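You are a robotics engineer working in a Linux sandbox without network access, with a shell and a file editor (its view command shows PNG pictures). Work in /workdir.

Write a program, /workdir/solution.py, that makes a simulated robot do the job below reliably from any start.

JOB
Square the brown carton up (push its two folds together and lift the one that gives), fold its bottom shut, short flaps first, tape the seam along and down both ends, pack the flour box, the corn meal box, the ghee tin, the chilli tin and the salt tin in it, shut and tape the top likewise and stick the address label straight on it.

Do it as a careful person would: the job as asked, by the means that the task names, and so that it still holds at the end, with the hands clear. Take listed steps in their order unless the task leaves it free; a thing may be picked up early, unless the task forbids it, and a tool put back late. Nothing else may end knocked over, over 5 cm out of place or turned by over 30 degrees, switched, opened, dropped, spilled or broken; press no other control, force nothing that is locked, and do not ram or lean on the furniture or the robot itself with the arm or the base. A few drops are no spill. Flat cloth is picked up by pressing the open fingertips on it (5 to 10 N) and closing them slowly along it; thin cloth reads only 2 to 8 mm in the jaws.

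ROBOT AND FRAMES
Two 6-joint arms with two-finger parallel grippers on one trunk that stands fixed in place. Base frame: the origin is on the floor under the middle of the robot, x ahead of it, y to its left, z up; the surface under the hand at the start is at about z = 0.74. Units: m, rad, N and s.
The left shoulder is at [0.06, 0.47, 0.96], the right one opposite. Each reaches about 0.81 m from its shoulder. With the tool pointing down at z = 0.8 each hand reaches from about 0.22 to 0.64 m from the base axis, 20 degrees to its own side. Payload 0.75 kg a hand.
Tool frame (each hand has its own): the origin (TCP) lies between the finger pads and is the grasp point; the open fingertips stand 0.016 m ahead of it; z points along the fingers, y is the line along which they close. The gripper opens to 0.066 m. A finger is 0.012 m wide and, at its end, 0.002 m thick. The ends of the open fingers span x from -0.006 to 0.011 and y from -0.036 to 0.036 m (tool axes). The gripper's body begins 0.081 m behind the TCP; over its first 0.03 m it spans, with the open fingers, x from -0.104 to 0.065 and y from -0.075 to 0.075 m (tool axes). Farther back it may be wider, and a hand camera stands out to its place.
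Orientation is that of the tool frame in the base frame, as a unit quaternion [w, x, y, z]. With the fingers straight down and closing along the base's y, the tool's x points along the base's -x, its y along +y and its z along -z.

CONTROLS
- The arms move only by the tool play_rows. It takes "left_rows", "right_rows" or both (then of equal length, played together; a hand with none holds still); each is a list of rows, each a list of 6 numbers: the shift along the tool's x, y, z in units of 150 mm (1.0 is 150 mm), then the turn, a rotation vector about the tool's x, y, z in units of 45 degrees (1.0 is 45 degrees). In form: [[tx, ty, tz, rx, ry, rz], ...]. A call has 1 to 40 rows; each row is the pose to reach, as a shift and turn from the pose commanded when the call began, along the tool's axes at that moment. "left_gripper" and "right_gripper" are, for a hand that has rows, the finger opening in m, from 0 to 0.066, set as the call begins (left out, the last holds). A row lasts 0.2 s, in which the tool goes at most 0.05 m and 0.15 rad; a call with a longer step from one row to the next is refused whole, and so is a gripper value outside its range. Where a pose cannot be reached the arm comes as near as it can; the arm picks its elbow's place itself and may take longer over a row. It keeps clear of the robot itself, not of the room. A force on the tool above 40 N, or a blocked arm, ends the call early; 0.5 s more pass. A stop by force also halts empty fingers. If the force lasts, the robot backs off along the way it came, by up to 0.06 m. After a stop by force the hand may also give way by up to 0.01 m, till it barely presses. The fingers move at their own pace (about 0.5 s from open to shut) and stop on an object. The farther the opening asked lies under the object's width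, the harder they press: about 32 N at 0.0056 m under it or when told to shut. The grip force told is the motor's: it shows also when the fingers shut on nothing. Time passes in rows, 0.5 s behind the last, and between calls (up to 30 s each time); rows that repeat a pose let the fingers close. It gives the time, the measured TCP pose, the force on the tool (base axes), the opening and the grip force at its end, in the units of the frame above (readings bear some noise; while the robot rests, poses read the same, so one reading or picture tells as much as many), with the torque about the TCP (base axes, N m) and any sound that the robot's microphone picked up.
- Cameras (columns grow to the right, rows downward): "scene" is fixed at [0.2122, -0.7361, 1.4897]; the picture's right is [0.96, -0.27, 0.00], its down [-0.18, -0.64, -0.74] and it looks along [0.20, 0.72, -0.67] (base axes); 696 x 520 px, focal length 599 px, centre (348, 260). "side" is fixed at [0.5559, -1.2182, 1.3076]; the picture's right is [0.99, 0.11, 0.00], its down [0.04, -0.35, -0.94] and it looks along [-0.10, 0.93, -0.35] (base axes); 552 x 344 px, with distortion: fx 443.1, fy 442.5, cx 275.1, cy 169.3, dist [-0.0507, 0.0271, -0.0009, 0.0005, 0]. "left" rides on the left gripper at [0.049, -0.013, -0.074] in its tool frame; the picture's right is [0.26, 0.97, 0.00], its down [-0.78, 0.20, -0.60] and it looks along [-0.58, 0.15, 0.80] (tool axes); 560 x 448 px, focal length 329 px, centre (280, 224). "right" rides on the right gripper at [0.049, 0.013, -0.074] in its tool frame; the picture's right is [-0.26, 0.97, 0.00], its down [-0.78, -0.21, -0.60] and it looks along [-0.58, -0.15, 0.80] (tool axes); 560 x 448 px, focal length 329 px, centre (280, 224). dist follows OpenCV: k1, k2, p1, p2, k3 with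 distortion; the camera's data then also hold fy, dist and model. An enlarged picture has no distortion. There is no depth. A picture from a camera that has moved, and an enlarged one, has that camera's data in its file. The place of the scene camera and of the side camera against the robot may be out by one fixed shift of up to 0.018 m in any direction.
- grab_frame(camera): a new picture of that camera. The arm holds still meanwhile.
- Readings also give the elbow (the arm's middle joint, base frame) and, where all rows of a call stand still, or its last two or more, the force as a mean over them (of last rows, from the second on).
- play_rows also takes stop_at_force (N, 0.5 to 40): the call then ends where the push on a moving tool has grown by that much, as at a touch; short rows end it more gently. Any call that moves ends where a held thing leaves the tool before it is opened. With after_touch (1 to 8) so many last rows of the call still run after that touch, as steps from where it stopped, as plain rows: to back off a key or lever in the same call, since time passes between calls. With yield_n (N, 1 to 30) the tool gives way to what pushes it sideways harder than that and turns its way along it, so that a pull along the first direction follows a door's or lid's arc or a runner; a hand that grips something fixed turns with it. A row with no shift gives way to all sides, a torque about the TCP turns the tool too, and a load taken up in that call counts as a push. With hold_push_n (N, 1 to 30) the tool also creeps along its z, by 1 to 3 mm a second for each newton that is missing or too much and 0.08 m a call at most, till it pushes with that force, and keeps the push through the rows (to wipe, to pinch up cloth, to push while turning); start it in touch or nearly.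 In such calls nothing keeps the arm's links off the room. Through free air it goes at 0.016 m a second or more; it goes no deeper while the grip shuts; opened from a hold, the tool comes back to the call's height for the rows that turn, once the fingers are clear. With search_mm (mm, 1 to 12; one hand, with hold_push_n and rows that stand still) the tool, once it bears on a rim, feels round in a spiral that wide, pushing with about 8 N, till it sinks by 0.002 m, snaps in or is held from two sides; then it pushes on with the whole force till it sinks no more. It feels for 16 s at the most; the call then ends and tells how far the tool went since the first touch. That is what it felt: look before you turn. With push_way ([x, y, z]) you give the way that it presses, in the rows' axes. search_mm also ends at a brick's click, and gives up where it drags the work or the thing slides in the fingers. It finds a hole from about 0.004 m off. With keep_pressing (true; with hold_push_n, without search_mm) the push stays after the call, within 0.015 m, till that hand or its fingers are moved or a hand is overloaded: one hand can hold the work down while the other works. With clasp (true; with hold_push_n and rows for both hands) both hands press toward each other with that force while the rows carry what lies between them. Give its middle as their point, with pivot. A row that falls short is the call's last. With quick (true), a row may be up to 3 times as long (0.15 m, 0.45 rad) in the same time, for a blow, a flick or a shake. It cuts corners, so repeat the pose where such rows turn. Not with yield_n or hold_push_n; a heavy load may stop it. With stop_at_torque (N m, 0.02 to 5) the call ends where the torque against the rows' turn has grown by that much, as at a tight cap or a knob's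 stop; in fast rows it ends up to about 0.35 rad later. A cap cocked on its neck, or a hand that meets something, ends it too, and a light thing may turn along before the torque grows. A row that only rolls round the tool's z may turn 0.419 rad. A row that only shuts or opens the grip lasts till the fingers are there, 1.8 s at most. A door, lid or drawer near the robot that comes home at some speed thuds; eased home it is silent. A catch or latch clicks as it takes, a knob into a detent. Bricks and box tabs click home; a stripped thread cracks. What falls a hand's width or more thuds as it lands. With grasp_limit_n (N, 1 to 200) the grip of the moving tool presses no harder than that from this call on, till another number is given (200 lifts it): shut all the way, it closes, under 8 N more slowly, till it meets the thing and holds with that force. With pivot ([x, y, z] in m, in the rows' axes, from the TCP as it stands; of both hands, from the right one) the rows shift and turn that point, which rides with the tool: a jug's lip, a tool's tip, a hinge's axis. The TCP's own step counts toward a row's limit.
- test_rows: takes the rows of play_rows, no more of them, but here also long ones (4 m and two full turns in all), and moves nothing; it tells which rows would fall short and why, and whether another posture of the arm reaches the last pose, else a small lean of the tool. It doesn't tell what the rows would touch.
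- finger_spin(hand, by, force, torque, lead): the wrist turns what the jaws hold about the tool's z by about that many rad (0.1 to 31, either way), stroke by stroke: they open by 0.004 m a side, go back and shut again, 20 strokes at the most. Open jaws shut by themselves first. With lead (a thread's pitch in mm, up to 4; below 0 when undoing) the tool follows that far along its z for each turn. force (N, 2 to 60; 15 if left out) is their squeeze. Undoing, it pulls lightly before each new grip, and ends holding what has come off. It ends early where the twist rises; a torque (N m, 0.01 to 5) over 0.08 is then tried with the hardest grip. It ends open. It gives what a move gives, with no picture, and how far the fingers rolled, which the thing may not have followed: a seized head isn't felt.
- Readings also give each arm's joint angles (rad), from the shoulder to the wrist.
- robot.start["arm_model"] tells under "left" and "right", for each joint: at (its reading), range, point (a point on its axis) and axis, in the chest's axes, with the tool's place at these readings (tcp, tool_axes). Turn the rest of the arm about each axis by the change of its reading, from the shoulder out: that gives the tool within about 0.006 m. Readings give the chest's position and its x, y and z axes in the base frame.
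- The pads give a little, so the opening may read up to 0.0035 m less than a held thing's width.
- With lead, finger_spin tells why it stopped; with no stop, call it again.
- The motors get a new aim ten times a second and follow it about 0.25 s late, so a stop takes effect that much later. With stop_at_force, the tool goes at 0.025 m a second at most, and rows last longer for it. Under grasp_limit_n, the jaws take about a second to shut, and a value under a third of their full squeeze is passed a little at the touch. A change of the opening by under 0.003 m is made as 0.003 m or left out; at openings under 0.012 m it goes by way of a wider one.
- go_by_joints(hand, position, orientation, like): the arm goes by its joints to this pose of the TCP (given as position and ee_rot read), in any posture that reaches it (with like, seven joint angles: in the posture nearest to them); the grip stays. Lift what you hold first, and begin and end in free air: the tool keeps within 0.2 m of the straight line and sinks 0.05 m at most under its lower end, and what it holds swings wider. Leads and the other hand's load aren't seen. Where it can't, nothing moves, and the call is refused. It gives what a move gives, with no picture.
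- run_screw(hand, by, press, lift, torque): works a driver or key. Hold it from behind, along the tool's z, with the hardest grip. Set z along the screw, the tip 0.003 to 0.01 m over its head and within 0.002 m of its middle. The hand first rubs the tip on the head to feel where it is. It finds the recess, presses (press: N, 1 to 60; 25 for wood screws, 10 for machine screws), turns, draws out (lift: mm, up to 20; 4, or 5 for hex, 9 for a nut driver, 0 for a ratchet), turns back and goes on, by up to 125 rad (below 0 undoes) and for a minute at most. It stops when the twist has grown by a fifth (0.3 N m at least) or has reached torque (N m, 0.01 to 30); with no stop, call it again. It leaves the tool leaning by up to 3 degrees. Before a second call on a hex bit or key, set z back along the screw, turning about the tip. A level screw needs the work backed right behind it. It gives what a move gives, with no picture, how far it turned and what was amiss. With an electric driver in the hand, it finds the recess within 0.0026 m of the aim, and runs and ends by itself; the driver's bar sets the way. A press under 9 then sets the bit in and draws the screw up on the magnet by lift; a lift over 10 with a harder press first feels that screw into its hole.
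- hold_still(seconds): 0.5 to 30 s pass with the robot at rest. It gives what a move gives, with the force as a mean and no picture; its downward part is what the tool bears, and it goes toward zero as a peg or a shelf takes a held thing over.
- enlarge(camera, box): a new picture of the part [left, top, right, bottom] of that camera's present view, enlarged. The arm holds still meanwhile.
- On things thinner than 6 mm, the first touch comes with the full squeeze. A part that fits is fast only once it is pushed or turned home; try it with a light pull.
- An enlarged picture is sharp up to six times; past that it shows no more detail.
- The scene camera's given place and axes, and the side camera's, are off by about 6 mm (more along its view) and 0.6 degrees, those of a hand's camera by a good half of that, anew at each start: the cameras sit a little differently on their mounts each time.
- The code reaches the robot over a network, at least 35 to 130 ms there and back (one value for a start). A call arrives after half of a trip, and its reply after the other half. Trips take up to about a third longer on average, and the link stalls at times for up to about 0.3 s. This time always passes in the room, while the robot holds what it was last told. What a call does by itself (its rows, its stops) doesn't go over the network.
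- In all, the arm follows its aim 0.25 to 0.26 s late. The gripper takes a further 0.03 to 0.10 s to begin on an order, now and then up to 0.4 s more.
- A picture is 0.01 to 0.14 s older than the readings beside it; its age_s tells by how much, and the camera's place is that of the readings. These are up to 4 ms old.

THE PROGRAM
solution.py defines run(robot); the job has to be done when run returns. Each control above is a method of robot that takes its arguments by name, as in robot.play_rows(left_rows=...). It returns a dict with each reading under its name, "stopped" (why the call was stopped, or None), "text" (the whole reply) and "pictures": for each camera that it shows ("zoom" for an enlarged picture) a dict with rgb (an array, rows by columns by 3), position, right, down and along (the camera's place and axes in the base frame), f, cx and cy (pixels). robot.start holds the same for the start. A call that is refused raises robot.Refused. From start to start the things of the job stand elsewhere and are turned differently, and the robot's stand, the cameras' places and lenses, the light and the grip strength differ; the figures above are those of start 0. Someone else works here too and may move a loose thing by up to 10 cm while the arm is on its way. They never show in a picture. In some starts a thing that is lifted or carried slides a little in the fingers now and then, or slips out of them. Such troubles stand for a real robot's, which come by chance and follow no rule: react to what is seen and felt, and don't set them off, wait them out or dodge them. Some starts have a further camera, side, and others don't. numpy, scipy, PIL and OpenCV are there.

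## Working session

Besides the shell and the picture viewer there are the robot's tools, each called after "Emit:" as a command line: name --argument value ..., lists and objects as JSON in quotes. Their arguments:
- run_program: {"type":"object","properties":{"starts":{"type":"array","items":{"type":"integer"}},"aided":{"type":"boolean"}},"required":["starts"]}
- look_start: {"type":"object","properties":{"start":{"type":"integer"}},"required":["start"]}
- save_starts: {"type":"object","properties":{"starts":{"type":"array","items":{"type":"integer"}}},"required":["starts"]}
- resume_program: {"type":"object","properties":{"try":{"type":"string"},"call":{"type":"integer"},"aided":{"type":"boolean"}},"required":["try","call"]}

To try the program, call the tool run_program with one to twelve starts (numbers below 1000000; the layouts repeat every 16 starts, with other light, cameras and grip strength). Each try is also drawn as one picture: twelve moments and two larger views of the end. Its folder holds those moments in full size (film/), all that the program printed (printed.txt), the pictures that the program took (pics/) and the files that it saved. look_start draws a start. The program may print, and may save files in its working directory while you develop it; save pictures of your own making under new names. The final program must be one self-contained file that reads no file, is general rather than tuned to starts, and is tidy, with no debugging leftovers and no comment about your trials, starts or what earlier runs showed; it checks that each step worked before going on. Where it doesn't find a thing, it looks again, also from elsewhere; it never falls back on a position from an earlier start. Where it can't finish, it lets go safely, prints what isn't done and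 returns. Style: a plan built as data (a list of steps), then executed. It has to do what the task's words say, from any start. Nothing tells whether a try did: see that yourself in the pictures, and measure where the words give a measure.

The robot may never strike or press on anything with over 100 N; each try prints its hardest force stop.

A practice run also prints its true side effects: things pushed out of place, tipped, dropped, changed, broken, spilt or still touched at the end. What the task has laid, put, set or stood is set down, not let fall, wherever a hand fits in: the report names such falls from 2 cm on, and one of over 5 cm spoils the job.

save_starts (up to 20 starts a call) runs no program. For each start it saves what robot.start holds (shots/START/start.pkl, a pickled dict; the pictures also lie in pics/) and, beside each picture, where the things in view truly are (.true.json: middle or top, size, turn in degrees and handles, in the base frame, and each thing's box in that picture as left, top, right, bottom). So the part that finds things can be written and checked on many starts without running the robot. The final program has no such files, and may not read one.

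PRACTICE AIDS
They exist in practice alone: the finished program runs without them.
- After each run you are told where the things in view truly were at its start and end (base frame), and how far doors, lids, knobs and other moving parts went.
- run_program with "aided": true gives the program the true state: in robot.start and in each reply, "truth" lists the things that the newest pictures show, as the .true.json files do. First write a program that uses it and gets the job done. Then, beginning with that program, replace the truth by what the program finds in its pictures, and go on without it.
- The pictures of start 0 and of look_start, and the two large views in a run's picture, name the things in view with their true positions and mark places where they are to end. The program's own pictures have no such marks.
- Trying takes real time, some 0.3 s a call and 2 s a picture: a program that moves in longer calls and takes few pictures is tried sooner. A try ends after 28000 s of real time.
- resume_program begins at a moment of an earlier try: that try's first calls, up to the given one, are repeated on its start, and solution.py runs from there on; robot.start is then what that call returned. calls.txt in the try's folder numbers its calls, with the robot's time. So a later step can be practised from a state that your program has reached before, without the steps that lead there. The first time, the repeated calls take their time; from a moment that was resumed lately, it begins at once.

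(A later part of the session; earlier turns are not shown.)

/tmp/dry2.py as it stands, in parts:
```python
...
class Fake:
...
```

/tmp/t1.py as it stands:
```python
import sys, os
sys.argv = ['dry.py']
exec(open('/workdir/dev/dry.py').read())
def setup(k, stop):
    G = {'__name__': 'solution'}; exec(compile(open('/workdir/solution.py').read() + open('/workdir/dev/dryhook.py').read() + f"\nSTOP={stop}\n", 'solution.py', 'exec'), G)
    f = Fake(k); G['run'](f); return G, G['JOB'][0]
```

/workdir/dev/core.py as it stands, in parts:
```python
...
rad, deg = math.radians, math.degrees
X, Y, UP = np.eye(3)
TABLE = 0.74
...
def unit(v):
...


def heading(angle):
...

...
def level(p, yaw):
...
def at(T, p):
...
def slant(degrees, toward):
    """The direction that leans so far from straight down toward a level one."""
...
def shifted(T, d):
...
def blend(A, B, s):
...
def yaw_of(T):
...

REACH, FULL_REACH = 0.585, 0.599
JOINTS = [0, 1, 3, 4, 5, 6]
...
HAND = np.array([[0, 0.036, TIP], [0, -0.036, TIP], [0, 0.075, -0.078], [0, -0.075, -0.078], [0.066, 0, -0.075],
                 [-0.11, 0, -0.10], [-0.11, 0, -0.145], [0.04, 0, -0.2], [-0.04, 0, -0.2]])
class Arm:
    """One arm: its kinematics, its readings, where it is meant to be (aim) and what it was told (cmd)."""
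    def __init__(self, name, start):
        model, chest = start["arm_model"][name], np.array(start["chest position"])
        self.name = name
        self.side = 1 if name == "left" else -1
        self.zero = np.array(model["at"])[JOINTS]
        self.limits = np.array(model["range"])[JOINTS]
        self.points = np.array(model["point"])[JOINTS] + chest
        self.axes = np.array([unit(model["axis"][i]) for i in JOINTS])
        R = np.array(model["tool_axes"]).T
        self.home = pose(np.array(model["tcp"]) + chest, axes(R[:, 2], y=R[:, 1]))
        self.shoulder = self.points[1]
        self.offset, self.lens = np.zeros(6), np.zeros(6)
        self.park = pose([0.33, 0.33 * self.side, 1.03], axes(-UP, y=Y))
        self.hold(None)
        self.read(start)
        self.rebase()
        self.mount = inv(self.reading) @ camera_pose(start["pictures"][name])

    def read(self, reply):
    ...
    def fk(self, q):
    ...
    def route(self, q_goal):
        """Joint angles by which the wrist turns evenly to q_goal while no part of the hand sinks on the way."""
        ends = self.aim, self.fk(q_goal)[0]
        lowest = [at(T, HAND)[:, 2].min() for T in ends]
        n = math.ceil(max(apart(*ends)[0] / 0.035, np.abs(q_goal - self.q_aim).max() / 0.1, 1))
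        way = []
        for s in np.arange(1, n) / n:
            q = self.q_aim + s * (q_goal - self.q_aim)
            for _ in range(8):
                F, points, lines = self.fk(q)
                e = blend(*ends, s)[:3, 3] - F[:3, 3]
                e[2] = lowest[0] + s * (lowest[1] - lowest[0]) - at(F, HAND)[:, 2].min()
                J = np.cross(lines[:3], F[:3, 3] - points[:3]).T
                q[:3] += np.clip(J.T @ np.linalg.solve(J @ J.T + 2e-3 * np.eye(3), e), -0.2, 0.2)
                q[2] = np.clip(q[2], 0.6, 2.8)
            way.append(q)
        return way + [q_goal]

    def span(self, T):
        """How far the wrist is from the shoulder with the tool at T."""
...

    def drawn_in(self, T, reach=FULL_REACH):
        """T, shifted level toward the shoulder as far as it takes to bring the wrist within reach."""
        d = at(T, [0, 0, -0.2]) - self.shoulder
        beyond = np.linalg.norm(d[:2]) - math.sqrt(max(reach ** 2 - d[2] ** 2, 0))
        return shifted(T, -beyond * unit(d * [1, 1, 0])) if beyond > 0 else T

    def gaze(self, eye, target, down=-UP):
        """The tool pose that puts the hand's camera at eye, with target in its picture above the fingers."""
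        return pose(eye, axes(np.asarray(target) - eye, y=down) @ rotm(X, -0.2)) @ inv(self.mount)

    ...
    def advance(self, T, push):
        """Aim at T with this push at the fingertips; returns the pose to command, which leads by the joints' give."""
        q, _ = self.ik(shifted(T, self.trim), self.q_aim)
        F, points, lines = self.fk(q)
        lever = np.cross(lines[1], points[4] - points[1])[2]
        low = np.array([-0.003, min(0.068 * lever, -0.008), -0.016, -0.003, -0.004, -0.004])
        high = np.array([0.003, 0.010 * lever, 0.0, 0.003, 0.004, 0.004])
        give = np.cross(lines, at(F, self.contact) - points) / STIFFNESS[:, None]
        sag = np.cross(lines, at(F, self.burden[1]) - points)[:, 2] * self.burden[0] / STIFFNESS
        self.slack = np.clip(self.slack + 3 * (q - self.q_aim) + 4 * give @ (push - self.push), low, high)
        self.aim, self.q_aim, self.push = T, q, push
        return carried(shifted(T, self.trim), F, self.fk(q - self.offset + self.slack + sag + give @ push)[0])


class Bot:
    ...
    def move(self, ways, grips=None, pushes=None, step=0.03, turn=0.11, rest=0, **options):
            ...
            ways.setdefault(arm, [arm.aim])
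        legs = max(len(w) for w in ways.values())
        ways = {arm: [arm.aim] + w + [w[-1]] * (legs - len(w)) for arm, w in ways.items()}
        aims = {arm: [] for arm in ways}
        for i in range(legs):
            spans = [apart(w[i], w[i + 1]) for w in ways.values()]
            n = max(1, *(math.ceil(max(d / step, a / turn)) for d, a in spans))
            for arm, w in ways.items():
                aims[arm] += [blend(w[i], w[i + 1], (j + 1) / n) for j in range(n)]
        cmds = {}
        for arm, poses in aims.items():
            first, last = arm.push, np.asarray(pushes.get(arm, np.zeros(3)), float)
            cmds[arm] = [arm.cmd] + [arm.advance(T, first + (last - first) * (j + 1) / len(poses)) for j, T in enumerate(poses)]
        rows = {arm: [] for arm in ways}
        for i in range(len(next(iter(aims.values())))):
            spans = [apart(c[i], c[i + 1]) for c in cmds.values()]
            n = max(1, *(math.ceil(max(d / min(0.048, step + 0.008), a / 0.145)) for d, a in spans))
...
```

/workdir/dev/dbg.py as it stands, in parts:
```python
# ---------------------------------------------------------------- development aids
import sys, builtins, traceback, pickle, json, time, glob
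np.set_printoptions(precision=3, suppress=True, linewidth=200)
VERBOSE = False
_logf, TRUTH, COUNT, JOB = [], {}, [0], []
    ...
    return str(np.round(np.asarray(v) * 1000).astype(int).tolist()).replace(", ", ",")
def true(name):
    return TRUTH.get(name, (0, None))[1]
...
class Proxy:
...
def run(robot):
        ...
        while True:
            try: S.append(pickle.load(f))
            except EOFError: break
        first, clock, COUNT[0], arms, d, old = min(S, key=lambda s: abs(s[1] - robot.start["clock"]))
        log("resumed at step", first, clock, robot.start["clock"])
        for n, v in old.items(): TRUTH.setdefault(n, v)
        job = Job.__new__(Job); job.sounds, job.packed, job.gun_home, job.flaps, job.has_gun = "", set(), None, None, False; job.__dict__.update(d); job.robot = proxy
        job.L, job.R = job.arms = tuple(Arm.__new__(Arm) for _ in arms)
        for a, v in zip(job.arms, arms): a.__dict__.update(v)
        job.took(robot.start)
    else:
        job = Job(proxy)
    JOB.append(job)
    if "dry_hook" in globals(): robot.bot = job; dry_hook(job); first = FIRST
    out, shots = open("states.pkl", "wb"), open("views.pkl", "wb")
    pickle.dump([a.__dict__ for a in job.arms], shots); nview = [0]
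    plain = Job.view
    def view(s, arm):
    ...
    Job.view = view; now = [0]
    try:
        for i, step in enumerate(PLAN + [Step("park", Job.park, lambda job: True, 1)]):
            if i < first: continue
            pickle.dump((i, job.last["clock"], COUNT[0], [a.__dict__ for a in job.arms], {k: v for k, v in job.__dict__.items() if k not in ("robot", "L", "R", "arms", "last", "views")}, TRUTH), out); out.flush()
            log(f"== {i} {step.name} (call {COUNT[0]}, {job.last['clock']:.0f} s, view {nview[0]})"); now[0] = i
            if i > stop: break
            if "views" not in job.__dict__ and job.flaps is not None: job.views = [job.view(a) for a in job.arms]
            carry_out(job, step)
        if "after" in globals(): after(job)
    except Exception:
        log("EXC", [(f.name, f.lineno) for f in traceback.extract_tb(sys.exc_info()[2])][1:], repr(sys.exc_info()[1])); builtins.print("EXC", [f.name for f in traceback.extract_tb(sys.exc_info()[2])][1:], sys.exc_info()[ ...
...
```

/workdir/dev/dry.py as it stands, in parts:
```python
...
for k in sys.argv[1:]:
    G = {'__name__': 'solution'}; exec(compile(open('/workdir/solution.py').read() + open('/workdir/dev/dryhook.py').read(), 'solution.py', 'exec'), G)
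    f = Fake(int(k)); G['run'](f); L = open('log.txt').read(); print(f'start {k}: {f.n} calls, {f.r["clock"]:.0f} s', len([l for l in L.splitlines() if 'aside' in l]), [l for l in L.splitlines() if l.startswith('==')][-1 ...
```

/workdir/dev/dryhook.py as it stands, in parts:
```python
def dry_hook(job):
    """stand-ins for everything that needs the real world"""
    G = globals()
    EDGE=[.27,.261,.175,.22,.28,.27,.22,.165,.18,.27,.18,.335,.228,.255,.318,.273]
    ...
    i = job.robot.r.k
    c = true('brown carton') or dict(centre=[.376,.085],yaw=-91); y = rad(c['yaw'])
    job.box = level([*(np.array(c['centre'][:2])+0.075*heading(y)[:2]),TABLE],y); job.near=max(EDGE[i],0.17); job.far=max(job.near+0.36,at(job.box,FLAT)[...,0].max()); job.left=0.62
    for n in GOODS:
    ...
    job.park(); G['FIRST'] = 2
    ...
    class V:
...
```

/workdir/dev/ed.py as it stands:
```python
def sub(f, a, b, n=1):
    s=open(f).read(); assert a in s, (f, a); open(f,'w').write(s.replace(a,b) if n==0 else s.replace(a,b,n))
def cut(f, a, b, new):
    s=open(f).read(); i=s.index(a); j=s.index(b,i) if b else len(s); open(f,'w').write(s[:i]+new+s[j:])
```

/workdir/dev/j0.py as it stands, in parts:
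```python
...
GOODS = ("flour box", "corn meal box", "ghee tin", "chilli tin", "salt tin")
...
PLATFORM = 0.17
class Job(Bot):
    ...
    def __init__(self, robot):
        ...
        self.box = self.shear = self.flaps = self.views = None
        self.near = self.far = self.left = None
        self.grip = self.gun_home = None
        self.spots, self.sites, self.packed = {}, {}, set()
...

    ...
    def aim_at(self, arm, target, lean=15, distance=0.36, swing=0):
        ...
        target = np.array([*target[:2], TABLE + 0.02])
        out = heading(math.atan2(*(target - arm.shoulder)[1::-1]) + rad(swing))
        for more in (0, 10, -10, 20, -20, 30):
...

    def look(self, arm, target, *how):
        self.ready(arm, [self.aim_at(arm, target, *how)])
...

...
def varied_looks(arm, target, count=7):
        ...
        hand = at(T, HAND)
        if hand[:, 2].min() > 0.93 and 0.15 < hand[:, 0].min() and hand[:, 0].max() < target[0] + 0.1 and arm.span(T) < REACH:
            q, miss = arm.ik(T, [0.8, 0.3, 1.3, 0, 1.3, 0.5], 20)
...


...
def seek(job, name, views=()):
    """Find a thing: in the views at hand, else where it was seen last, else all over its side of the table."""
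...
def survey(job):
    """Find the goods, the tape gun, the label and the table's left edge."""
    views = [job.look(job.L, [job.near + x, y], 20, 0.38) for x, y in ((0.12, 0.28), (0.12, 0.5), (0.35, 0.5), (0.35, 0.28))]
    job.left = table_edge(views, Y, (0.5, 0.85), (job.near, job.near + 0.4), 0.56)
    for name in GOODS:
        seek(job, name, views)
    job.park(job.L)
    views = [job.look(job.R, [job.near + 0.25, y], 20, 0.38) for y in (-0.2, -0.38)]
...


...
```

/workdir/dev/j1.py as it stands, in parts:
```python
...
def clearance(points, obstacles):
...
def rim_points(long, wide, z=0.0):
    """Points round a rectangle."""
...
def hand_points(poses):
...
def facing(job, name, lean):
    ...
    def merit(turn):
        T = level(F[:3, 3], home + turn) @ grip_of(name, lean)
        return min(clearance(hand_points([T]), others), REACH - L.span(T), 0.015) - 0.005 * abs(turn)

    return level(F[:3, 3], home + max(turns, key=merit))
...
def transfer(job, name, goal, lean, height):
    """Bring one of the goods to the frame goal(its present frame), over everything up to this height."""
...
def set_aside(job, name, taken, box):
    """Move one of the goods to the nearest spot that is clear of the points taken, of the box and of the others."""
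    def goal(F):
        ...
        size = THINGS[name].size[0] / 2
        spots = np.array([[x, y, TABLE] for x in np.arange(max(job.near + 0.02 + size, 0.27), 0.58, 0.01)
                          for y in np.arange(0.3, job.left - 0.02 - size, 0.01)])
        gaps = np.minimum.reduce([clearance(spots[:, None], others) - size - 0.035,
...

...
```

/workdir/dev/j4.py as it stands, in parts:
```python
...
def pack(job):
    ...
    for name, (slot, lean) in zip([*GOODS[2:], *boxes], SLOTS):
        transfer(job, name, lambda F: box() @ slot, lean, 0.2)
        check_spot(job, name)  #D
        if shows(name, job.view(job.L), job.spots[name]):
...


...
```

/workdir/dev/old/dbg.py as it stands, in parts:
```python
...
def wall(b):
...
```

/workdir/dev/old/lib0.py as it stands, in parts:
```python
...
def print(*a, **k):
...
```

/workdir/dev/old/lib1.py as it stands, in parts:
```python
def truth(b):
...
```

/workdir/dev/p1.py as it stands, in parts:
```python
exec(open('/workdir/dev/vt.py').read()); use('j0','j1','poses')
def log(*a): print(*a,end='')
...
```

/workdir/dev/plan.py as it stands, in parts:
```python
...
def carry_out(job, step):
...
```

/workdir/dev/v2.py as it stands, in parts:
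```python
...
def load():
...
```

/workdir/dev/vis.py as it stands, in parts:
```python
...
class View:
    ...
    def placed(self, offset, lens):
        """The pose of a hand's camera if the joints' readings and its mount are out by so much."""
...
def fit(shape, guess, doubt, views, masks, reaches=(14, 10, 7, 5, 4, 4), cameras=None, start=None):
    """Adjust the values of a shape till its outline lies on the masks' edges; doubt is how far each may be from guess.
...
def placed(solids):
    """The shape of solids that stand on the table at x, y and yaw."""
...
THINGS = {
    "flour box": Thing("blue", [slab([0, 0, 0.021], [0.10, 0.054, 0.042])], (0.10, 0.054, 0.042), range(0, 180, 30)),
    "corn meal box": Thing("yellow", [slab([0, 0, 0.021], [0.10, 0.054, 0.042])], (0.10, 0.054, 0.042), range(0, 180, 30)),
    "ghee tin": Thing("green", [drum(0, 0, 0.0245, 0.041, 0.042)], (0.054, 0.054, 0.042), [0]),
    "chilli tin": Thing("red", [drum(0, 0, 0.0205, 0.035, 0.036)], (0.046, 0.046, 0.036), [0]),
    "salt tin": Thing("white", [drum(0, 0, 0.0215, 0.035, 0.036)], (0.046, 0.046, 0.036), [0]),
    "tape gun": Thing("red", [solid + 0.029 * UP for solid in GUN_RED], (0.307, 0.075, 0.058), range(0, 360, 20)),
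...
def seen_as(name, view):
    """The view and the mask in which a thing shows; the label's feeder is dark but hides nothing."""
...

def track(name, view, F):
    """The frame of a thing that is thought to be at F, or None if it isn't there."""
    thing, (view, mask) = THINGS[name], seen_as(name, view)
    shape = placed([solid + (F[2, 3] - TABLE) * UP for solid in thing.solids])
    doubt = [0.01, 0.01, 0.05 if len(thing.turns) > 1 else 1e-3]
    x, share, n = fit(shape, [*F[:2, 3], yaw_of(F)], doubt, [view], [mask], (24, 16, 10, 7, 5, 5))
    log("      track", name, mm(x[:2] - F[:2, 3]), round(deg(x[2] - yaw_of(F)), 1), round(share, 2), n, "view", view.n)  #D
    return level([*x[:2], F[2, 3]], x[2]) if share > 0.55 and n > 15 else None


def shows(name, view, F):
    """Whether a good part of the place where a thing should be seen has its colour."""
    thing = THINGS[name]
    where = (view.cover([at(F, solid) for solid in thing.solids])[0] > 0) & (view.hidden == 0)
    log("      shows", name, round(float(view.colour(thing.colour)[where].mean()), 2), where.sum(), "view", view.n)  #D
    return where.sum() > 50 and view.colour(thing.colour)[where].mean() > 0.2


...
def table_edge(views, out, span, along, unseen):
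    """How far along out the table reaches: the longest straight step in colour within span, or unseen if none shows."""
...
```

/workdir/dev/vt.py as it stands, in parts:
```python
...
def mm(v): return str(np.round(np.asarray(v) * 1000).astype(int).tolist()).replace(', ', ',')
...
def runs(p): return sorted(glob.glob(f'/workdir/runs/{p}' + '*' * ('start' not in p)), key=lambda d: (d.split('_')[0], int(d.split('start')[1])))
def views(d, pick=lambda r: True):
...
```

```bash
cd /workdir/dev; python3 - <<'E'
exec(open('ed.py').read())
cut('vis.py','def track(name, view, F):','def shows(','''def track(name, view, F):
    """The frame of a thing that is thought to be at F, or None if it isn't there."""
    thing, (view, mask) = THINGS[name], seen_as(name, view)
    shape = lambda v: [solid + (v[3] - TABLE) * UP for solid in placed(thing.solids)(v)]
    guess, doubt = np.array([*F[:2, 3], yaw_of(F), F[2, 3]]), [0.01, 0.01, 0.05 if len(thing.turns) > 1 else 1e-3, 0.004]
    found = []
    for dx, dy in itertools.product((0, -0.008, 0.008), repeat=2):
        found.append(fit(shape, guess, doubt, [view], [mask], (20, 14, 10, 7, 5, 5), start=guess + [dx, dy, 0, 0]))
        if found[-1][1] > 0.85:
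            break
    x, share, n = max(found, key=lambda f: f[1])
    log("      track", name, mm(x[:2] - F[:2, 3]), round(deg(x[2] - yaw_of(F)), 1), mm(x[3] - F[2, 3]), round(share, 2), n, "view", view.n)  #D
    return level([*x[:2], F[2, 3]], x[2]) if share > 0.55 and n > 15 else None


''')
E
grep -n "def track" -A 20 vis.py | head -24; python3 - <<'E'
exec(open('/workdir/dev/vt.py').read())
log=lambda *a: out.append(' '.join(map(str,a[1:6])).replace(' tin','').replace(' box',''))
for d in runs('106')[:5]:
    out=[]
    for v in views(d, lambda r: r['step'] in (2,10)):
        for n in ('chilli tin','salt tin','ghee tin','flour box','corn meal box'):
            t=v.truth.get(n)
            if t and v.arm.name=='left' and np.linalg.norm(np.array(t['centre'])-v.T[:3,3])<0.11 and t['centre'][2]<0.763 and v.T[2,3]>0.8 and np.linalg.norm((np.array(t['centre'])-v.T[:3,3])[:2])<0.07:
                track(n,v,level([*t['centre'][:2],TABLE],rad(t['yaw']+90)))
    print(d[-8:], '; '.join(out[:9]))
E
```

```text
259:def track(name, view, F):
260-    """The frame of a thing that is thought to be at F, or None if it isn't there."""
261-    thing, (view, mask) = THINGS[name], seen_as(name, view)
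262-    shape = lambda v: [solid + (v[3] - TABLE) * UP for solid in placed(thing.solids)(v)]
263-    guess, doubt = np.array([*F[:2, 3], yaw_of(F), F[2, 3]]), [0.01, 0.01, 0.05 if len(thing.turns) > 1 else 1e-3, 0.004]
264-    found = []
265-    for dx, dy in itertools.product((0, -0.008, 0.008), repeat=2):
266-        found.append(fit(shape, guess, doubt, [view], [mask], (20, 14, 10, 7, 5, 5), start=guess + [dx, dy, 0, 0]))
267-        if found[-1][1] > 0.85:
268-            break
269-    x, share, n = max(found, key=lambda f: f[1])
270-    log("      track", name, mm(x[:2] - F[:2, 3]), round(deg(x[2] - yaw_of(F)), 1), mm(x[3] - F[2, 3]), round(share, 2), n, "view", view.n)  #D
271-    return level([*x[:2], F[2, 3]], x[2]) if share > 0.55 and n > 15 else None
272-
273-
274-def shows(name, view, F):
275-    """Whether a good part of the place where a thing should be seen has its colour."""
276-    thing = THINGS[name]
277-    where = (view.cover([at(F, solid) for solid in thing.solids])[0] > 0) & (view.hidden == 0)
278-    log("      shows", name, round(float(view.colour(thing.colour)[where].mean()), 2), where.sum(), "view", view.n)  #D
279-    return where.sum() > 50 and view.colour(thing.colour)[where].mean() > 0.2
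6_start0 flour [1,-3] 0.5 0 1.0; salt [0,-5] 0.0 2 0.72; ghee [2,-2] -0.0 0 0.94; chilli [2,-1] 0.0 0 0.88; salt [2,-4] 0.0 0 0.87; flour [0,-2] 0.3 0 1.0; corn meal [1,-1] 0.7 1 0.9
6_start1 ghee [-9,8] 0.0 -5 1.0; ghee [-9,8] 0.0 -5 1.0; ghee [-9,8] -0.0 -5 1.0; ghee [-9,8] -0.0 -5 1.0; ghee [-9,8] -0.0 -5 1.0; ghee [-9,8] -0.0 -5 1.0
6_start4 ghee [-17,0] -0.0 -2 1.0; ghee [2,4] -0.0 -2 1.0; ghee [2,3] 0.0 -2 0.82; chilli [0,4] 0.0 -1 1.0; salt [-1,3] -0.0 1 0.78; corn meal [0,2] 0.1 -1 1.0; flour [2,4] 0.0 0 1.0
6_start5 ghee [4,4] -0.0 0 1.0
6_start9 ghee [9,2] 0.0 0 1.0
```

```bash
cd /workdir/dev; python3 - <<'E'
exec(open('vt.py').read())
st=pickle.load(open('/workdir/shots/0/start.pkl','rb'))
L=Arm('left',st)
print(L.points, L.limits)
rng=np.random.default_rng(0)
for i in range(12):
    q=np.array([rng.uniform(0,1.2),rng.uniform(-1,0.8),rng.uniform(1.2,2.6),0,1,0])
    T,p,_=L.fk(q); d=at(T,[0,0,-0.2])-L.shoulder
    rise=math.atan2(d[2],math.hypot(*d[:2]))+math.acos(min(np.linalg.norm(d)/0.606,1))
    print(q[:3].round(2), mm(p[2]), mm(p[4]), mm(at(T,[0,0,-0.2])), mm(0.47+0.306*math.cos(rise)*d[1]/math.hypot(*d[:2])))
E
```

```text
[[0.06  0.47  0.912]
 [0.06  0.47  0.96 ]
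 [0.09  0.452 1.264]
 [0.258 0.348 1.232]
 [0.342 0.297 1.216]
 [0.341 0.297 1.111]] [[-3.054  3.054]
 [-1.815  1.222]
 [ 0.035  3.107]
 [-3.054  3.054]
 [-1.833  2.199]
 [-3.054  3.054]]
[ 0.76 -0.51  1.26] [-9,536,1251] [137,396,1472] [137,396,1472] 538
[0.02 0.46 2.48] [247,466,1202] [307,465,908] [307,465,908] 466
[0.73 0.31 1.96] [171,371,1227] [342,219,1033] [342,219,1033] 373
[1.12 0.47 1.2 ] [142,300,1201] [271,31,1170] [271,31,1171] 301
[ 1.03 -0.94  2.22] [-47,647,1185] [101,401,1271] [101,401,1271] 651
[0.21 0.55 1.96] [264,426,1184] [437,389,942] [437,389,942] 427
[ 0.36 -0.24  1.24] [48,475,1266] [284,386,1428] [284,386,1428] 475
[0.15 0.21 2.11] [179,452,1242] [397,419,1039] [397,419,1039] 453
[ 0.74 -0.31  2.6 ] [34,493,1264] [202,341,1067] [202,341,1067] 499
[1.18 0.23 2.11] [109,352,1238] [191,154,1028] [191,154,1029] 356
[ 0.83 -0.3   1.39] [38,493,1264] [219,298,1403] [218,298,1403] 495
[ 0.87 -0.05  1.63] [88,437,1263] [282,209,1260] [282,209,1260] 439
```

```bash
cd /workdir/dev; python3 - <<'E'
exec(open('ed.py').read())
cut('core.py','    def drawn_in(self, T, reach=FULL_REACH):','    def gaze(','''    def elbow_out(self, T):
        """How far the elbow, if it folds back, stands out to the side of the robot with the tool at T."""
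        d = at(T, [0, 0, -0.2]) - self.shoulder
        rise = math.atan2(d[2], math.hypot(*d[:2])) + math.acos(min(np.linalg.norm(d) / 0.606, 1))
        return 0.306 * min(math.cos(rise), 0) * self.side * unit(d[:2])[1]

    def drawn_in(self, T, reach=FULL_REACH):
        """T, shifted level toward the shoulder till the wrist is within reach, or away from it till the elbow is in."""
        d = at(T, [0, 0, -0.2]) - self.shoulder
        out = unit(d * [1, 1, 0])
        if self.elbow_out(T) > 0.05: log("      ELBOW", self.name, mm(self.elbow_out(T)), mm(T[:3, 3]), [f.name for f in traceback.extract_stack()[-5:-1]])  #D
        while self.elbow_out(T) > 0.05:
            T = shifted(T, 0.003 * out)
        beyond = d @ out - math.sqrt(max(reach ** 2 - d[2] ** 2, 0))
        return shifted(T, -beyond * out) if beyond > 0 else T

''')
sub('j0.py','''        self.near = self.far = self.left = None
''','''        self.near, self.far, self.left = None, None, self.L.shoulder[1] + 0.15
''')
cut('j0.py','        out = heading(math.atan2(*(target - arm.shoulder)[1::-1]) + rad(swing))','    def look(','''        for turn, more in itertools.product((swing, 0, 30, -30), (0, 10, -10, 20, -20, 30)):
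            out = heading(math.atan2(*(target - arm.shoulder)[1::-1]) + rad(turn))
            T = arm.gaze(target - distance * slant(lean + more, out), target, -out)
            hand = at(T, HAND)
            if 0.25 < arm.span(T) < REACH and arm.elbow_out(T) < 0.05 and hand[:, 0].min() > 0.08 and hand[:, 1].max() < self.left - 0.02:
                return T
        log("      NO LOOK", mm(target))  #D
        return arm.park

''')
sub('j0.py','''    job.left = table_edge(views, Y, (0.5, 0.85), (job.near, job.near + 0.4), 0.56)
    for name in GOODS:
        seek(job, name, views)
''','''    job.left = table_edge(views, Y, (0.5, 0.85), (job.near, job.near + 0.4), job.left)
    for name in GOODS:
        job.left = max(job.left, seek(job, name, views)[1, 3] + 0.08)
''')
sub('j0.py','hand[:, 0].max() < target[0] + 0.1 and arm.span(T) < REACH:','hand[:, 0].max() < target[0] + 0.1 and arm.span(T) < REACH and arm.elbow_out(T) < 0.05:')
sub('j1.py','''        return min(clearance(hand_points([T]), others), REACH - L.span(T), 0.015) - 0.005 * abs(turn)
''','''        body = at(T, HAND[2:])
        off_the_robot = np.maximum(body[:, 0] - PLATFORM, body[:, 2] - 0.88).min()
        room = clearance(hand_points([T]), others), REACH - L.span(T), 2 * off_the_robot, job.left - 0.01 - body[:, 1].max()
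        return min(*room, 0.015) - 0.005 * abs(turn)
''')
sub('j1.py','''max(job.near + 0.02 + size, 0.27), 0.58, 0.01)
                          for y in np.arange(0.3, job.left - 0.02 - size, 0.01)])''','''max(job.near + 0.02 + size, 0.29), 0.58, 0.01)
                          for y in np.arange(0.3, job.left - 0.1, 0.01)])''')
sub('j4.py','''        transfer(job, name, lambda F: box() @ slot, lean, 0.2)
''','''        if job.spots[name][0, 3] < PLATFORM + 0.09:
            rim = at(job.box, rim_points(0.33, 0.27))
            set_aside(job, name, rim, rim)
        transfer(job, name, lambda F: box() @ slot, lean, 0.2)
''')
sub('core.py','''        self.aim, self.q_aim, self.push = T, q, push
''','''        self.aim, self.q_aim, self.push = T, q, push
        WATCH[self.name] = np.maximum(WATCH.get(self.name, -9), [self.side * points[2, 1], (self.side * at(T, HAND)[:, 1]).max()])  #D
''')
sub('dbg.py','VERBOSE = False','VERBOSE, WATCH = False, {}')
sub('dbg.py','''            carry_out(job, step)
''','''            WATCH.clear(); carry_out(job, step)
            if "left" in WATCH and (WATCH["left"] > [0.53, job.left - 0.01]).any(): log("   WALL? elbow, hand", mm(WATCH["left"]), mm(job.left))
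''')
sub('dryhook.py','job.left=0.62','job.left=0.72 if i in (8,11,14) else 0.625')
sub('dry.py',"[-1][:30])","[-1][:30], *[l for l in L.splitlines() if 'WALL' in l or 'NO LOOK' in l], collections.Counter(l.split()[1] + l[l.rindex('['):] for l in L.splitlines() if 'ELBOW' in l).most_common(5))")
sub('dry.py',"import sys,","import collections, sys,")
E
./b; ./dr
```

```text
start 0: 507 calls, 1146 s 4 == 15 park (call 505, 1138 s,     WALL? elbow, hand [549,464] 625    WALL? elbow, hand [515,624] 625 [("left['park', 'ready', 'change_posture', 'move']", 10)]
start 1: 473 calls, 1075 s 0 == 15 park (call 471, 1067 s,     WALL? elbow, hand [554,464] 625 [("left['park', 'ready', 'change_posture', 'move']", 11), ("right['clasp', 'ready', 'change_posture', 'move']", 5), ("right['measure', 'ready', 'change_posture', 'move']", 2), ("left['clasp', 'ready', 'change_posture', 'move']", 1)]
start 2: 499 calls, 1143 s 2 == 15 park (call 497, 1135 s,     WALL? elbow, hand [551,466] 625    WALL? elbow, hand [589,481] 625    WALL? elbow, hand [513,680] 625 [("left['clasp', 'ready', 'change_posture', 'move']", 18), ("left['park', 'ready', 'change_posture', 'move']", 13), ("left['fold_bottom', 'ready', 'change_posture', 'move']", 10), ("right['measure', 'ready', 'change_posture', 'move']", 4), ("right['fold_bottom', 'ready', 'change_posture', 'move']", 3)]
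start 3: 486 calls, 1120 s 0 == 15 park (call 484, 1113 s,     WALL? elbow, hand [569,464] 625    WALL? elbow, hand [515,642] 625 [("left['park', 'ready', 'change_posture', 'move']", 13), ("right['measure', 'ready', 'change_posture', 'move']", 8), ("left['clasp', 'ready', 'change_posture', 'move']", 7), ("left['fold_bottom', 'ready', 'change_posture', 'move']", 6), ("right['fold_bottom', 'ready', 'change_posture', 'move']", 5)]
start 4: 492 calls, 1125 s 2 == 15 park (call 490, 1118 s,     WALL? elbow, hand [549,464] 625    WALL? elbow, hand [502,645] 625 [("left['park', 'ready', 'change_posture', 'move']", 10), ("right['measure', 'ready', 'change_posture', 'move']", 1)]
start 5: 494 calls, 1122 s 2 == 15 park (call 492, 1115 s,     WALL? elbow, hand [549,464] 625 [("left['park', 'ready', 'change_posture', 'move']", 9)]
start 6: 506 calls, 1160 s 4 == 15 park (call 504, 1152 s,     WALL? elbow, hand [569,464] 625 [("left['park', 'ready', 'change_posture', 'move']", 13), ("right['measure', 'ready', 'change_posture', 'move']", 9), ("left['fold_bottom', 'ready', 'change_posture', 'move']", 6), ("left['clasp', 'ready', 'change_posture', 'move']", 6), ("right['fold_bottom', 'ready', 'change_posture', 'move']", 5)]
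start 7: 491 calls, 1129 s 2 == 15 park (call 489, 1121 s,     WALL? elbow, hand [545,437] 625    WALL? elbow, hand [583,464] 625    WALL? elbow, hand [523,627] 625 [("right['measure', 'ready', 'change_posture', 'move']", 15), ("left['park', 'ready', 'change_posture', 'move']", 14), ("left['clasp', 'ready', 'change_posture', 'move']", 12), ("left['fold_bottom', 'ready', 'change_posture', 'move']", 11), ("right['fold_bottom', 'ready', 'change_posture', 'move']", 6)]
start 8: 488 calls, 1134 s 0 == 15 park (call 486, 1126 s,     WALL? elbow, hand [580,465] 720    WALL? elbow, hand [542,733] 720 [("left['park', 'ready', 'change_posture', 'move']", 12), ("left['fold_bottom', 'ready', 'change_posture', 'move']", 9), ("left['clasp', 'ready', 'change_posture', 'move']", 8), ("right['measure', 'ready', 'change_posture', 'move']", 7), ("right['fold_bottom', 'ready', 'change_posture', 'move']", 4)]
start 9: 492 calls, 1128 s 2 == 15 park (call 490, 1121 s,     WALL? elbow, hand [549,465] 625 [("left['park', 'ready', 'change_posture', 'move']", 10)]
start 10: 510 calls, 1163 s 4 == 15 park (call 508, 1155 s,     WALL? elbow, hand [580,448] 625 [("left['park', 'ready', 'change_posture', 'move']", 12), ("right['look', 'ready', 'change_posture', 'move']", 12), ("right['measure', 'ready', 'change_posture', 'move']", 10), ("right['clasp', 'ready', 'change_posture', 'move']", 9), ("left['fold_bottom', 'ready', 'change_posture', 'move']", 9)]
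start 11: 486 calls, 1123 s 0 == 15 park (call 484, 1115 s,     WALL? elbow, hand [545,490] 720 [("left['park', 'ready', 'change_posture', 'move']", 9)]
start 12: 504 calls, 1153 s 4 == 15 park (call 502, 1145 s,     WALL? elbow, hand [570,464] 625 [("left['park', 'ready', 'change_posture', 'move']", 13), ("left['fold_bottom', 'ready', 'change_posture', 'move']", 6), ("left['clasp', 'ready', 'change_posture', 'move']", 6), ("right['fold_bottom', 'ready', 'change_posture', 'move']", 5), ("right['measure', 'ready', 'change_posture', 'move']", 4)]
start 13: 518 calls, 1197 s 4 == 15 park (call 516, 1189 s,     WALL? elbow, hand [557,465] 625 [("left['park', 'ready', 'change_posture', 'move']", 11), ("left['fold_bottom', 'ready', 'change_posture', 'move']", 3), ("right['measure', 'ready', 'change_posture', 'move']", 3), ("left['clasp', 'ready', 'change_posture', 'move']", 2)]
start 14: 504 calls, 1172 s 2 == 15 park (call 502, 1164 s,     WALL? elbow, hand [558,481] 720 [("left['park', 'ready', 'change_posture', 'move']", 10), ("left['clasp', 'ready', 'change_posture', 'move']", 3)]
start 15: 504 calls, 1151 s 2 == 15 park (call 502, 1143 s,     WALL? elbow, hand [548,464] 625 [("left['park', 'ready', 'change_posture', 'move']", 9), ("right['measure', 'ready', 'change_posture', 'move']", 3)]
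```

```bash
cd /workdir/dev; python3 - <<'E'
exec(open('ed.py').read())
cut('core.py','    def elbow_out(self, T):','    def gaze(','''    def elbow_out(self, T):
        """How far the elbow, if it folds back, stands out to the left of the shoulder with the tool at T."""
        d = at(T, [0, 0, -0.2]) - self.shoulder
        rise = math.atan2(d[2], math.hypot(*d[:2])) + math.acos(min(np.linalg.norm(d) / 0.606, 1))
        return 0.306 * min(math.cos(rise), 0) * unit(d[:2])[1]

    def drawn_in(self, T, reach=FULL_REACH):
        """T, shifted level as far as it takes to bring the wrist within reach and to keep the elbow off the wall."""
        while self.elbow_out(T) > ELBOW_ROOM:
            T = shifted(T, 0.002 * Y)
        d = at(T, [0, 0, -0.2]) - self.shoulder
        beyond = np.linalg.norm(d[:2]) - math.sqrt(max(reach ** 2 - d[2] ** 2, 0))
        return shifted(T, -beyond * unit(d * [1, 1, 0])) if beyond > 0 else T

''')
sub('core.py','REACH, FULL_REACH = 0.585, 0.599','REACH, FULL_REACH, ELBOW_ROOM = 0.585, 0.599, 0.05')
sub('j0.py','arm.elbow_out(T) < 0.05 and hand','arm.elbow_out(T) < ELBOW_ROOM and hand')
sub('j0.py','arm.elbow_out(T) < 0.05:','arm.elbow_out(T) < ELBOW_ROOM:')
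sub('core.py','''                e[2] = lowest[0] + s * (lowest[1] - lowest[0]) - at(F, HAND)[:, 2].min()
''','''                e[2] = lowest[0] + s * (lowest[1] - lowest[0]) - at(F, HAND)[:, 2].min()
                e[1] = self.drawn_in(shifted(F, e), 1.0)[1, 3] - F[1, 3]
''')
sub('core.py','''        WATCH[self.name] = np.maximum(WATCH.get(self.name, -9), [self.side * points[2, 1], (self.side * at(T, HAND)[:, 1]).max()])  #D
''','''        if self.side > 0: watch_wall(points[2], T)  #D
''')
sub('dbg.py','''            if "left" in WATCH and (WATCH["left"] > [0.53, job.left - 0.01]).any(): log("   WALL? elbow, hand", mm(WATCH["left"]), mm(job.left))
''','''            for k, v in WATCH.items(): log("   WALL?", k, mm(v[0]), v[1])
''')
sub('dbg.py','def true(name):','''def watch_wall(elbow, T):
    for kind, v in (("elbow", elbow[1] - 0.53), ("hand", at(T, HAND)[:, 1].max() - JOB[0].left + 0.005)):
        if v > 0:
            key = kind + " " + "/".join([f.name for f in traceback.extract_stack()[-7:-2] if f.name not in ("move", "ready", "carry_out", "run", "<listcomp>")])
            WATCH[key] = max(WATCH.get(key, (0,)), (v, mm(T[:3, 3])))
def true(name):''')
sub('dry.py',", collections.Counter(l.split()[1] + l[l.rindex('['):] for l in L.splitlines() if 'ELBOW' in l).most_common(5))",")")
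E
./b; ./dr
```

```text
start 0: 507 calls, 1146 s 4 == 15 park (call 505, 1138 s,     WALL? hand pack/transfer/pick 4 [532,474,967]
start 1: 473 calls, 1075 s 0 == 15 park (call 471, 1067 s, 
start 2: 500 calls, 1148 s 2 == 15 park (call 498, 1140 s,     WALL? elbow stand_up/clasp/change_posture 19 [315,309,1036]    WALL? elbow fold_bottom_short/fold_bottom/change_posture 16 [315,323,1028]    WALL? elbow turn_over/clasp/change_posture 27 [306,341,1106]    WALL? hand pack/transfer/pick 60 [403,535,964]
start 3: 486 calls, 1120 s 0 == 15 park (call 484, 1112 s,     WALL? hand transfer/pick/change_posture 22 [318,539,979]
start 4: 492 calls, 1126 s 2 == 15 park (call 490, 1118 s,     WALL? hand pack/transfer/pick 25 [552,512,954]
start 5: 494 calls, 1123 s 2 == 15 park (call 492, 1115 s, 
start 6: 506 calls, 1160 s 4 == 15 park (call 504, 1152 s, 
start 7: 492 calls, 1133 s 2 == 15 park (call 490, 1125 s,     WALL? elbow fold_bottom_short/fold_bottom/change_posture 43 [293,379,1047]    WALL? elbow turn_over/clasp/change_posture 57 [288,311,1098]    WALL? hand transfer/pick/change_posture 7 [323,526,973]
start 8: 488 calls, 1137 s 0 == 15 park (call 486, 1129 s,     WALL? elbow fold_bottom_short/fold_bottom/change_posture 40 [321,307,1084]    WALL? elbow turn_over/clasp/change_posture 24 [317,330,1070]    WALL? hand pack/transfer/pick 18 [415,622,953]    WALL? elbow pack/transfer/pick 12 [442,633,772]    WALL? elbow pack/transfer 9 [442,633,782]
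start 9: 492 calls, 1129 s 2 == 15 park (call 490, 1121 s, 
start 10: 510 calls, 1169 s 4 == 15 park (call 508, 1161 s,     WALL? elbow fold_bottom_short/fold_bottom/change_posture 40 [321,309,1083]    WALL? elbow turn_over/clasp/change_posture 25 [317,330,1070]
start 11: 486 calls, 1123 s 0 == 15 park (call 484, 1115 s,     WALL? elbow turn_over/park/change_posture 15 [346,377,1052]
start 12: 504 calls, 1153 s 4 == 15 park (call 502, 1145 s, 
start 13: 518 calls, 1197 s 4 == 15 park (call 516, 1189 s, 
start 14: 504 calls, 1172 s 2 == 15 park (call 502, 1164 s, 
start 15: 504 calls, 1151 s 2 == 15 park (call 502, 1144 s, 
```

```bash
cd /workdir/dev; cat > /tmp/t2.py <<'E'
exec(open('/tmp/t1.py').read())
G={'__name__':'solution'}
src=open('/workdir/solution.py').read()+open('/workdir/dev/dryhook.py').read()+"\nSTOP=8\n"
exec(compile(src,'solution.py','exec'),G)
old=G['Arm'].route
def route(s,qg):
    w=old(s,qg)
    if s.side>0 and max(s.fk(q)[1][2,1] for q in w)>0.535:
        print('route',s.q_aim.round(2),G['mm'](s.aim[:3,3]))
        for q in w[::2]+w[-1:]:
            F,p,_=s.fk(q); print('  ',q.round(2),'tcp',G['mm'](F[:3,3]),'wrist',G['mm'](p[4]),'elb',G['mm'](p[2,1]))
    return w
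G['Arm'].route=route
G['run'](Fake(7))
E
python3 /tmp/t2.py | head -70
```

```text
route [ 0.5  -0.5   2.48  1.46  0.66  1.13] [285,210,1055]
   [ 0.53 -0.47  2.47  1.36  0.6   1.1 ] tcp [289,207,1039] wrist [224,373,1129] elb 512
   [ 0.31 -0.75  2.68  1.17  0.47  1.03] tcp [296,308,1019] wrist [174,434,1115] elb 519
   [ 0.26 -0.86  2.73  0.97  0.34  0.96] tcp [304,347,1022] wrist [155,445,1113] elb 519
   [ 0.4  -0.8   2.7   0.78  0.22  0.89] tcp [311,331,1021] wrist [162,427,1114] elb 537
   [ 0.8  -0.37  2.42  0.58  0.09  0.82] tcp [318,188,1018] wrist [208,317,1123] elb 509
   [ 0.83 -0.33  2.44  0.39 -0.04  0.75] tcp [326,183,1012] wrist [206,310,1109] elb 500
   [ 0.83 -0.28  2.46  0.19 -0.16  0.68] tcp [333,178,1003] wrist [208,307,1092] elb 488
   [ 0.81 -0.21  2.48 -0.   -0.29  0.61] tcp [340,173,994] wrist [214,307,1073] elb 474
   [ 0.77 -0.17  2.49 -0.2  -0.42  0.54] tcp [347,169,998] wrist [224,311,1063] elb 466
   [ 0.71 -0.13  2.48 -0.39 -0.54  0.47] tcp [355,164,1005] wrist [237,317,1056] elb 458
   [ 0.64 -0.08  2.45 -0.59 -0.67  0.41] tcp [362,159,1007] wrist [256,324,1048] elb 448
   [ 0.57 -0.01  2.4  -0.78 -0.79  0.34] tcp [369,154,1006] wrist [281,330,1040] elb 439
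   [ 0.49  0.08  2.33 -0.98 -0.92  0.27] tcp [377,149,1001] wrist [310,335,1031] elb 431
   [ 0.43  0.18  2.22 -1.17 -1.05  0.2 ] tcp [384,144,994] wrist [345,338,1023] elb 423
   [ 0.39  0.29  2.08 -1.37 -1.17  0.13] tcp [391,140,985] wrist [385,337,1015] elb 416
   [ 0.36  0.4   1.9  -1.56 -1.3   0.06] tcp [399,135,980] wrist [429,329,1014] elb 409
   [ 0.36  0.4   1.9  -1.56 -1.3   0.06] tcp [399,135,980] wrist [429,329,1014] elb 409
route [ 0.34 -0.69  2.46 -1.91 -0.92 -1.79] [254,243,1096]
   [ 0.27 -0.83  2.54 -1.81 -0.84 -1.7 ] tcp [256,266,1111] wrist [172,439,1164] elb 518
   [ 0.23 -0.98  2.64 -1.61 -0.68 -1.52] tcp [262,294,1130] wrist [140,451,1149] elb 519
   [ 0.22 -1.09  2.74 -1.41 -0.53 -1.35] tcp [267,322,1130] wrist [120,457,1128] elb 522
   [ 0.23 -1.17  2.8  -1.21 -0.37 -1.17] tcp [273,352,1129] wrist [105,460,1114] elb 527
   [ 0.24 -1.23  2.8  -1.01 -0.21 -1.  ] tcp [277,380,1140] wrist [95,461,1117] elb 533
   [ 0.47 -1.05  2.71 -0.82 -0.06 -0.82] tcp [295,342,1124] wrist [121,439,1134] elb 575
   [ 0.38 -1.18  2.8  -0.62  0.1  -0.65] tcp [290,391,1089] wrist [101,454,1115] elb 564
   [ 0.45 -1.07  2.77 -0.42  0.26 -0.47] tcp [293,379,1047] wrist [117,442,1119] elb 573
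   [ 0.53 -0.9   2.64 -0.22  0.42 -0.3 ] tcp [297,351,1034] wrist [144,420,1143] elb 571
   [ 0.87 -0.34  2.2  -0.02  0.57 -0.12] tcp [304,187,1026] wrist [218,284,1177] elb 503
   [ 0.8  -0.27  2.09  0.17  0.73  0.05] tcp [309,181,1028] wrist [248,277,1191] elb 486
   [ 0.71 -0.2   1.98  0.37  0.89  0.23] tcp [315,175,1034] wrist [282,278,1202] elb 470
   [ 0.62 -0.11  1.9   0.57  1.04  0.41] tcp [320,169,1036] wrist [320,284,1200] elb 454
   [ 0.62 -0.11  1.9   0.57  1.04  0.41] tcp [320,169,1036] wrist [320,284,1200] elb 454
route [ 0.33 -0.68  2.45  1.24  0.94  1.34] [253,243,1095]
   [ 0.28 -0.8   2.53  1.14  0.86  1.29] tcp [255,271,1080] wrist [178,436,1164] elb 518
   [ 0.22 -1.    2.66  0.95  0.68  1.18] tcp [259,321,1057] wrist [137,453,1145] elb 518
   [ 0.2  -1.17  2.75  0.75  0.51  1.07] tcp [262,360,1058] wrist [105,461,1130] elb 521
   [ 0.22 -1.29  2.8   0.56  0.34  0.96] tcp [266,387,1073] wrist [87,464,1119] elb 530
   [ 0.44 -1.15  2.72  0.36  0.17  0.85] tcp [279,354,1105] wrist [106,449,1137] elb 576
   [ 0.53 -1.11  2.8   0.17  0.    0.75] tcp [279,342,1088] wrist [108,442,1111] elb 593
   [ 0.62 -0.96  2.8  -0.02 -0.17  0.64] tcp [284,308,1082] wrist [123,425,1101] elb 594
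   [ 0.58 -0.91  2.8  -0.22 -0.34  0.53] tcp [290,301,1099] wrist [131,423,1097] elb 580
   [ 0.53 -0.78  2.8  -0.41 -0.51  0.42] tcp [296,286,1091] wrist [147,419,1085] elb 556
   [ 0.71 -0.34  2.65 -0.6  -0.68  0.31] tcp [288,180,1034] wrist [194,355,1061] elb 499
   [ 0.62 -0.24  2.62 -0.8  -0.86  0.2 ] tcp [291,174,1027] wrist [218,358,1049] elb 478
   [ 0.53 -0.12  2.56 -0.99 -1.03  0.09] tcp [295,167,1019] wrist [248,360,1037] elb 459
   [ 0.46  0.02  2.46 -1.18 -1.2  -0.01] tcp [299,160,1010] wrist [285,359,1023] elb 441
   [ 0.41  0.16  2.3  -1.38 -1.37 -0.12] tcp [302,154,1006] wrist [330,352,1013] elb 427
   [ 0.41  0.16  2.3  -1.38 -1.37 -0.12] tcp [302,154,1006] wrist [330,352,1013] elb 427
```

```bash
cd /workdir/dev; python3 - <<'E'
exec(open('ed.py').read())
cut('core.py','    def drawn_in(self, T, reach=FULL_REACH):','    def gaze(','''    def drawn_in(self, T, reach=FULL_REACH):
        """T, shifted level as far as it takes to bring the wrist within reach and to keep hand and elbow off the wall."""
        T = shifted(T, min(self.wall - np.interp(T[2, 3], [0.82, 0.9], [0, 0.02]) - at(T, HAND)[:, 1].max(), 0) * Y)
        d = at(T, [0, 0, -0.2]) - self.shoulder
        out = unit(d * [1, 1, 0])
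        while self.elbow_out(T) > ELBOW_ROOM:
            T = shifted(T, 0.002 * out)
        return shifted(T, min(math.sqrt(max(reach ** 2 - d[2] ** 2, 0)) - d @ out, 0) * out)

''')
sub('core.py','''                e[1] = self.drawn_in(shifted(F, e), 1.0)[1, 3] - F[1, 3]
''','''                e = self.drawn_in(shifted(F, e), 1.0)[:3, 3] - F[:3, 3]
''')
sub('core.py','''        self.shoulder = self.points[1]
''','''        self.shoulder = self.points[1]
        self.wall = abs(self.shoulder[1]) + 0.15
''')
sub('core.py','aims[arm] += [blend(w[i], w[i + 1], (j + 1) / n) for j in range(n)]','aims[arm] += [arm.drawn_in(blend(w[i], w[i + 1], (j + 1) / n)) for j in range(n)]')
sub('j0.py','self.near, self.far, self.left = None, None, self.L.shoulder[1] + 0.15','self.near = self.far = None')
sub('j0.py','< self.left - 0.02','< arm.wall - 0.02')
for f in ('j0.py','j1.py','dbg.py','dryhook.py'):
    s=open(f).read(); open(f,'w').write(s.replace('job.left','job.L.wall').replace('JOB[0].left','JOB[0].L.wall'))
sub('j1.py','job.L.wall - 0.01 - body','L.wall - 0.01 - body')
sub('j0.py',"the label and the table's left edge.","the label and the table's left edge, where a wall may stand.")
sub('dbg.py','''        for a, v in zip(job.arms, arms): a.__dict__.update(v)
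''','''        for a, v in zip(job.arms, arms): a.wall = max(d.get("left", 0), 0.62); a.__dict__.update(v)
''')
sub('dbg.py','JOB[0].L.wall + 0.005','JOB[0].L.wall + 0.003')
E
./b; ./dr
```

```text
start 0: 507 calls, 1145 s 4 == 15 park (call 505, 1138 s, 
start 1: 473 calls, 1075 s 0 == 15 park (call 471, 1067 s, 
start 2: 500 calls, 1146 s 2 == 15 park (call 498, 1138 s, 
start 3: 486 calls, 1120 s 0 == 15 park (call 484, 1112 s, 
start 4: 492 calls, 1125 s 2 == 15 park (call 490, 1117 s, 
start 5: 494 calls, 1122 s 2 == 15 park (call 492, 1114 s, 
start 6: 506 calls, 1160 s 4 == 15 park (call 504, 1152 s, 
start 7: 492 calls, 1132 s 2 == 15 park (call 490, 1124 s, 
start 8: 488 calls, 1134 s 0 == 15 park (call 486, 1127 s,     WALL? elbow pack/transfer/pick 12 [442,633,772]    WALL? elbow pack/transfer 9 [442,633,782]
start 9: 492 calls, 1128 s 2 == 15 park (call 490, 1120 s, 
start 10: 510 calls, 1163 s 4 == 15 park (call 508, 1155 s, 
start 11: 486 calls, 1123 s 0 == 15 park (call 484, 1115 s, 
start 12: 504 calls, 1153 s 4 == 15 park (call 502, 1145 s, 
start 13: 518 calls, 1196 s 4 == 15 park (call 516, 1189 s, 
start 14: 504 calls, 1172 s 2 == 15 park (call 502, 1164 s, 
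start 15: 504 calls, 1151 s 2 == 15 park (call 502, 1143 s, 
```

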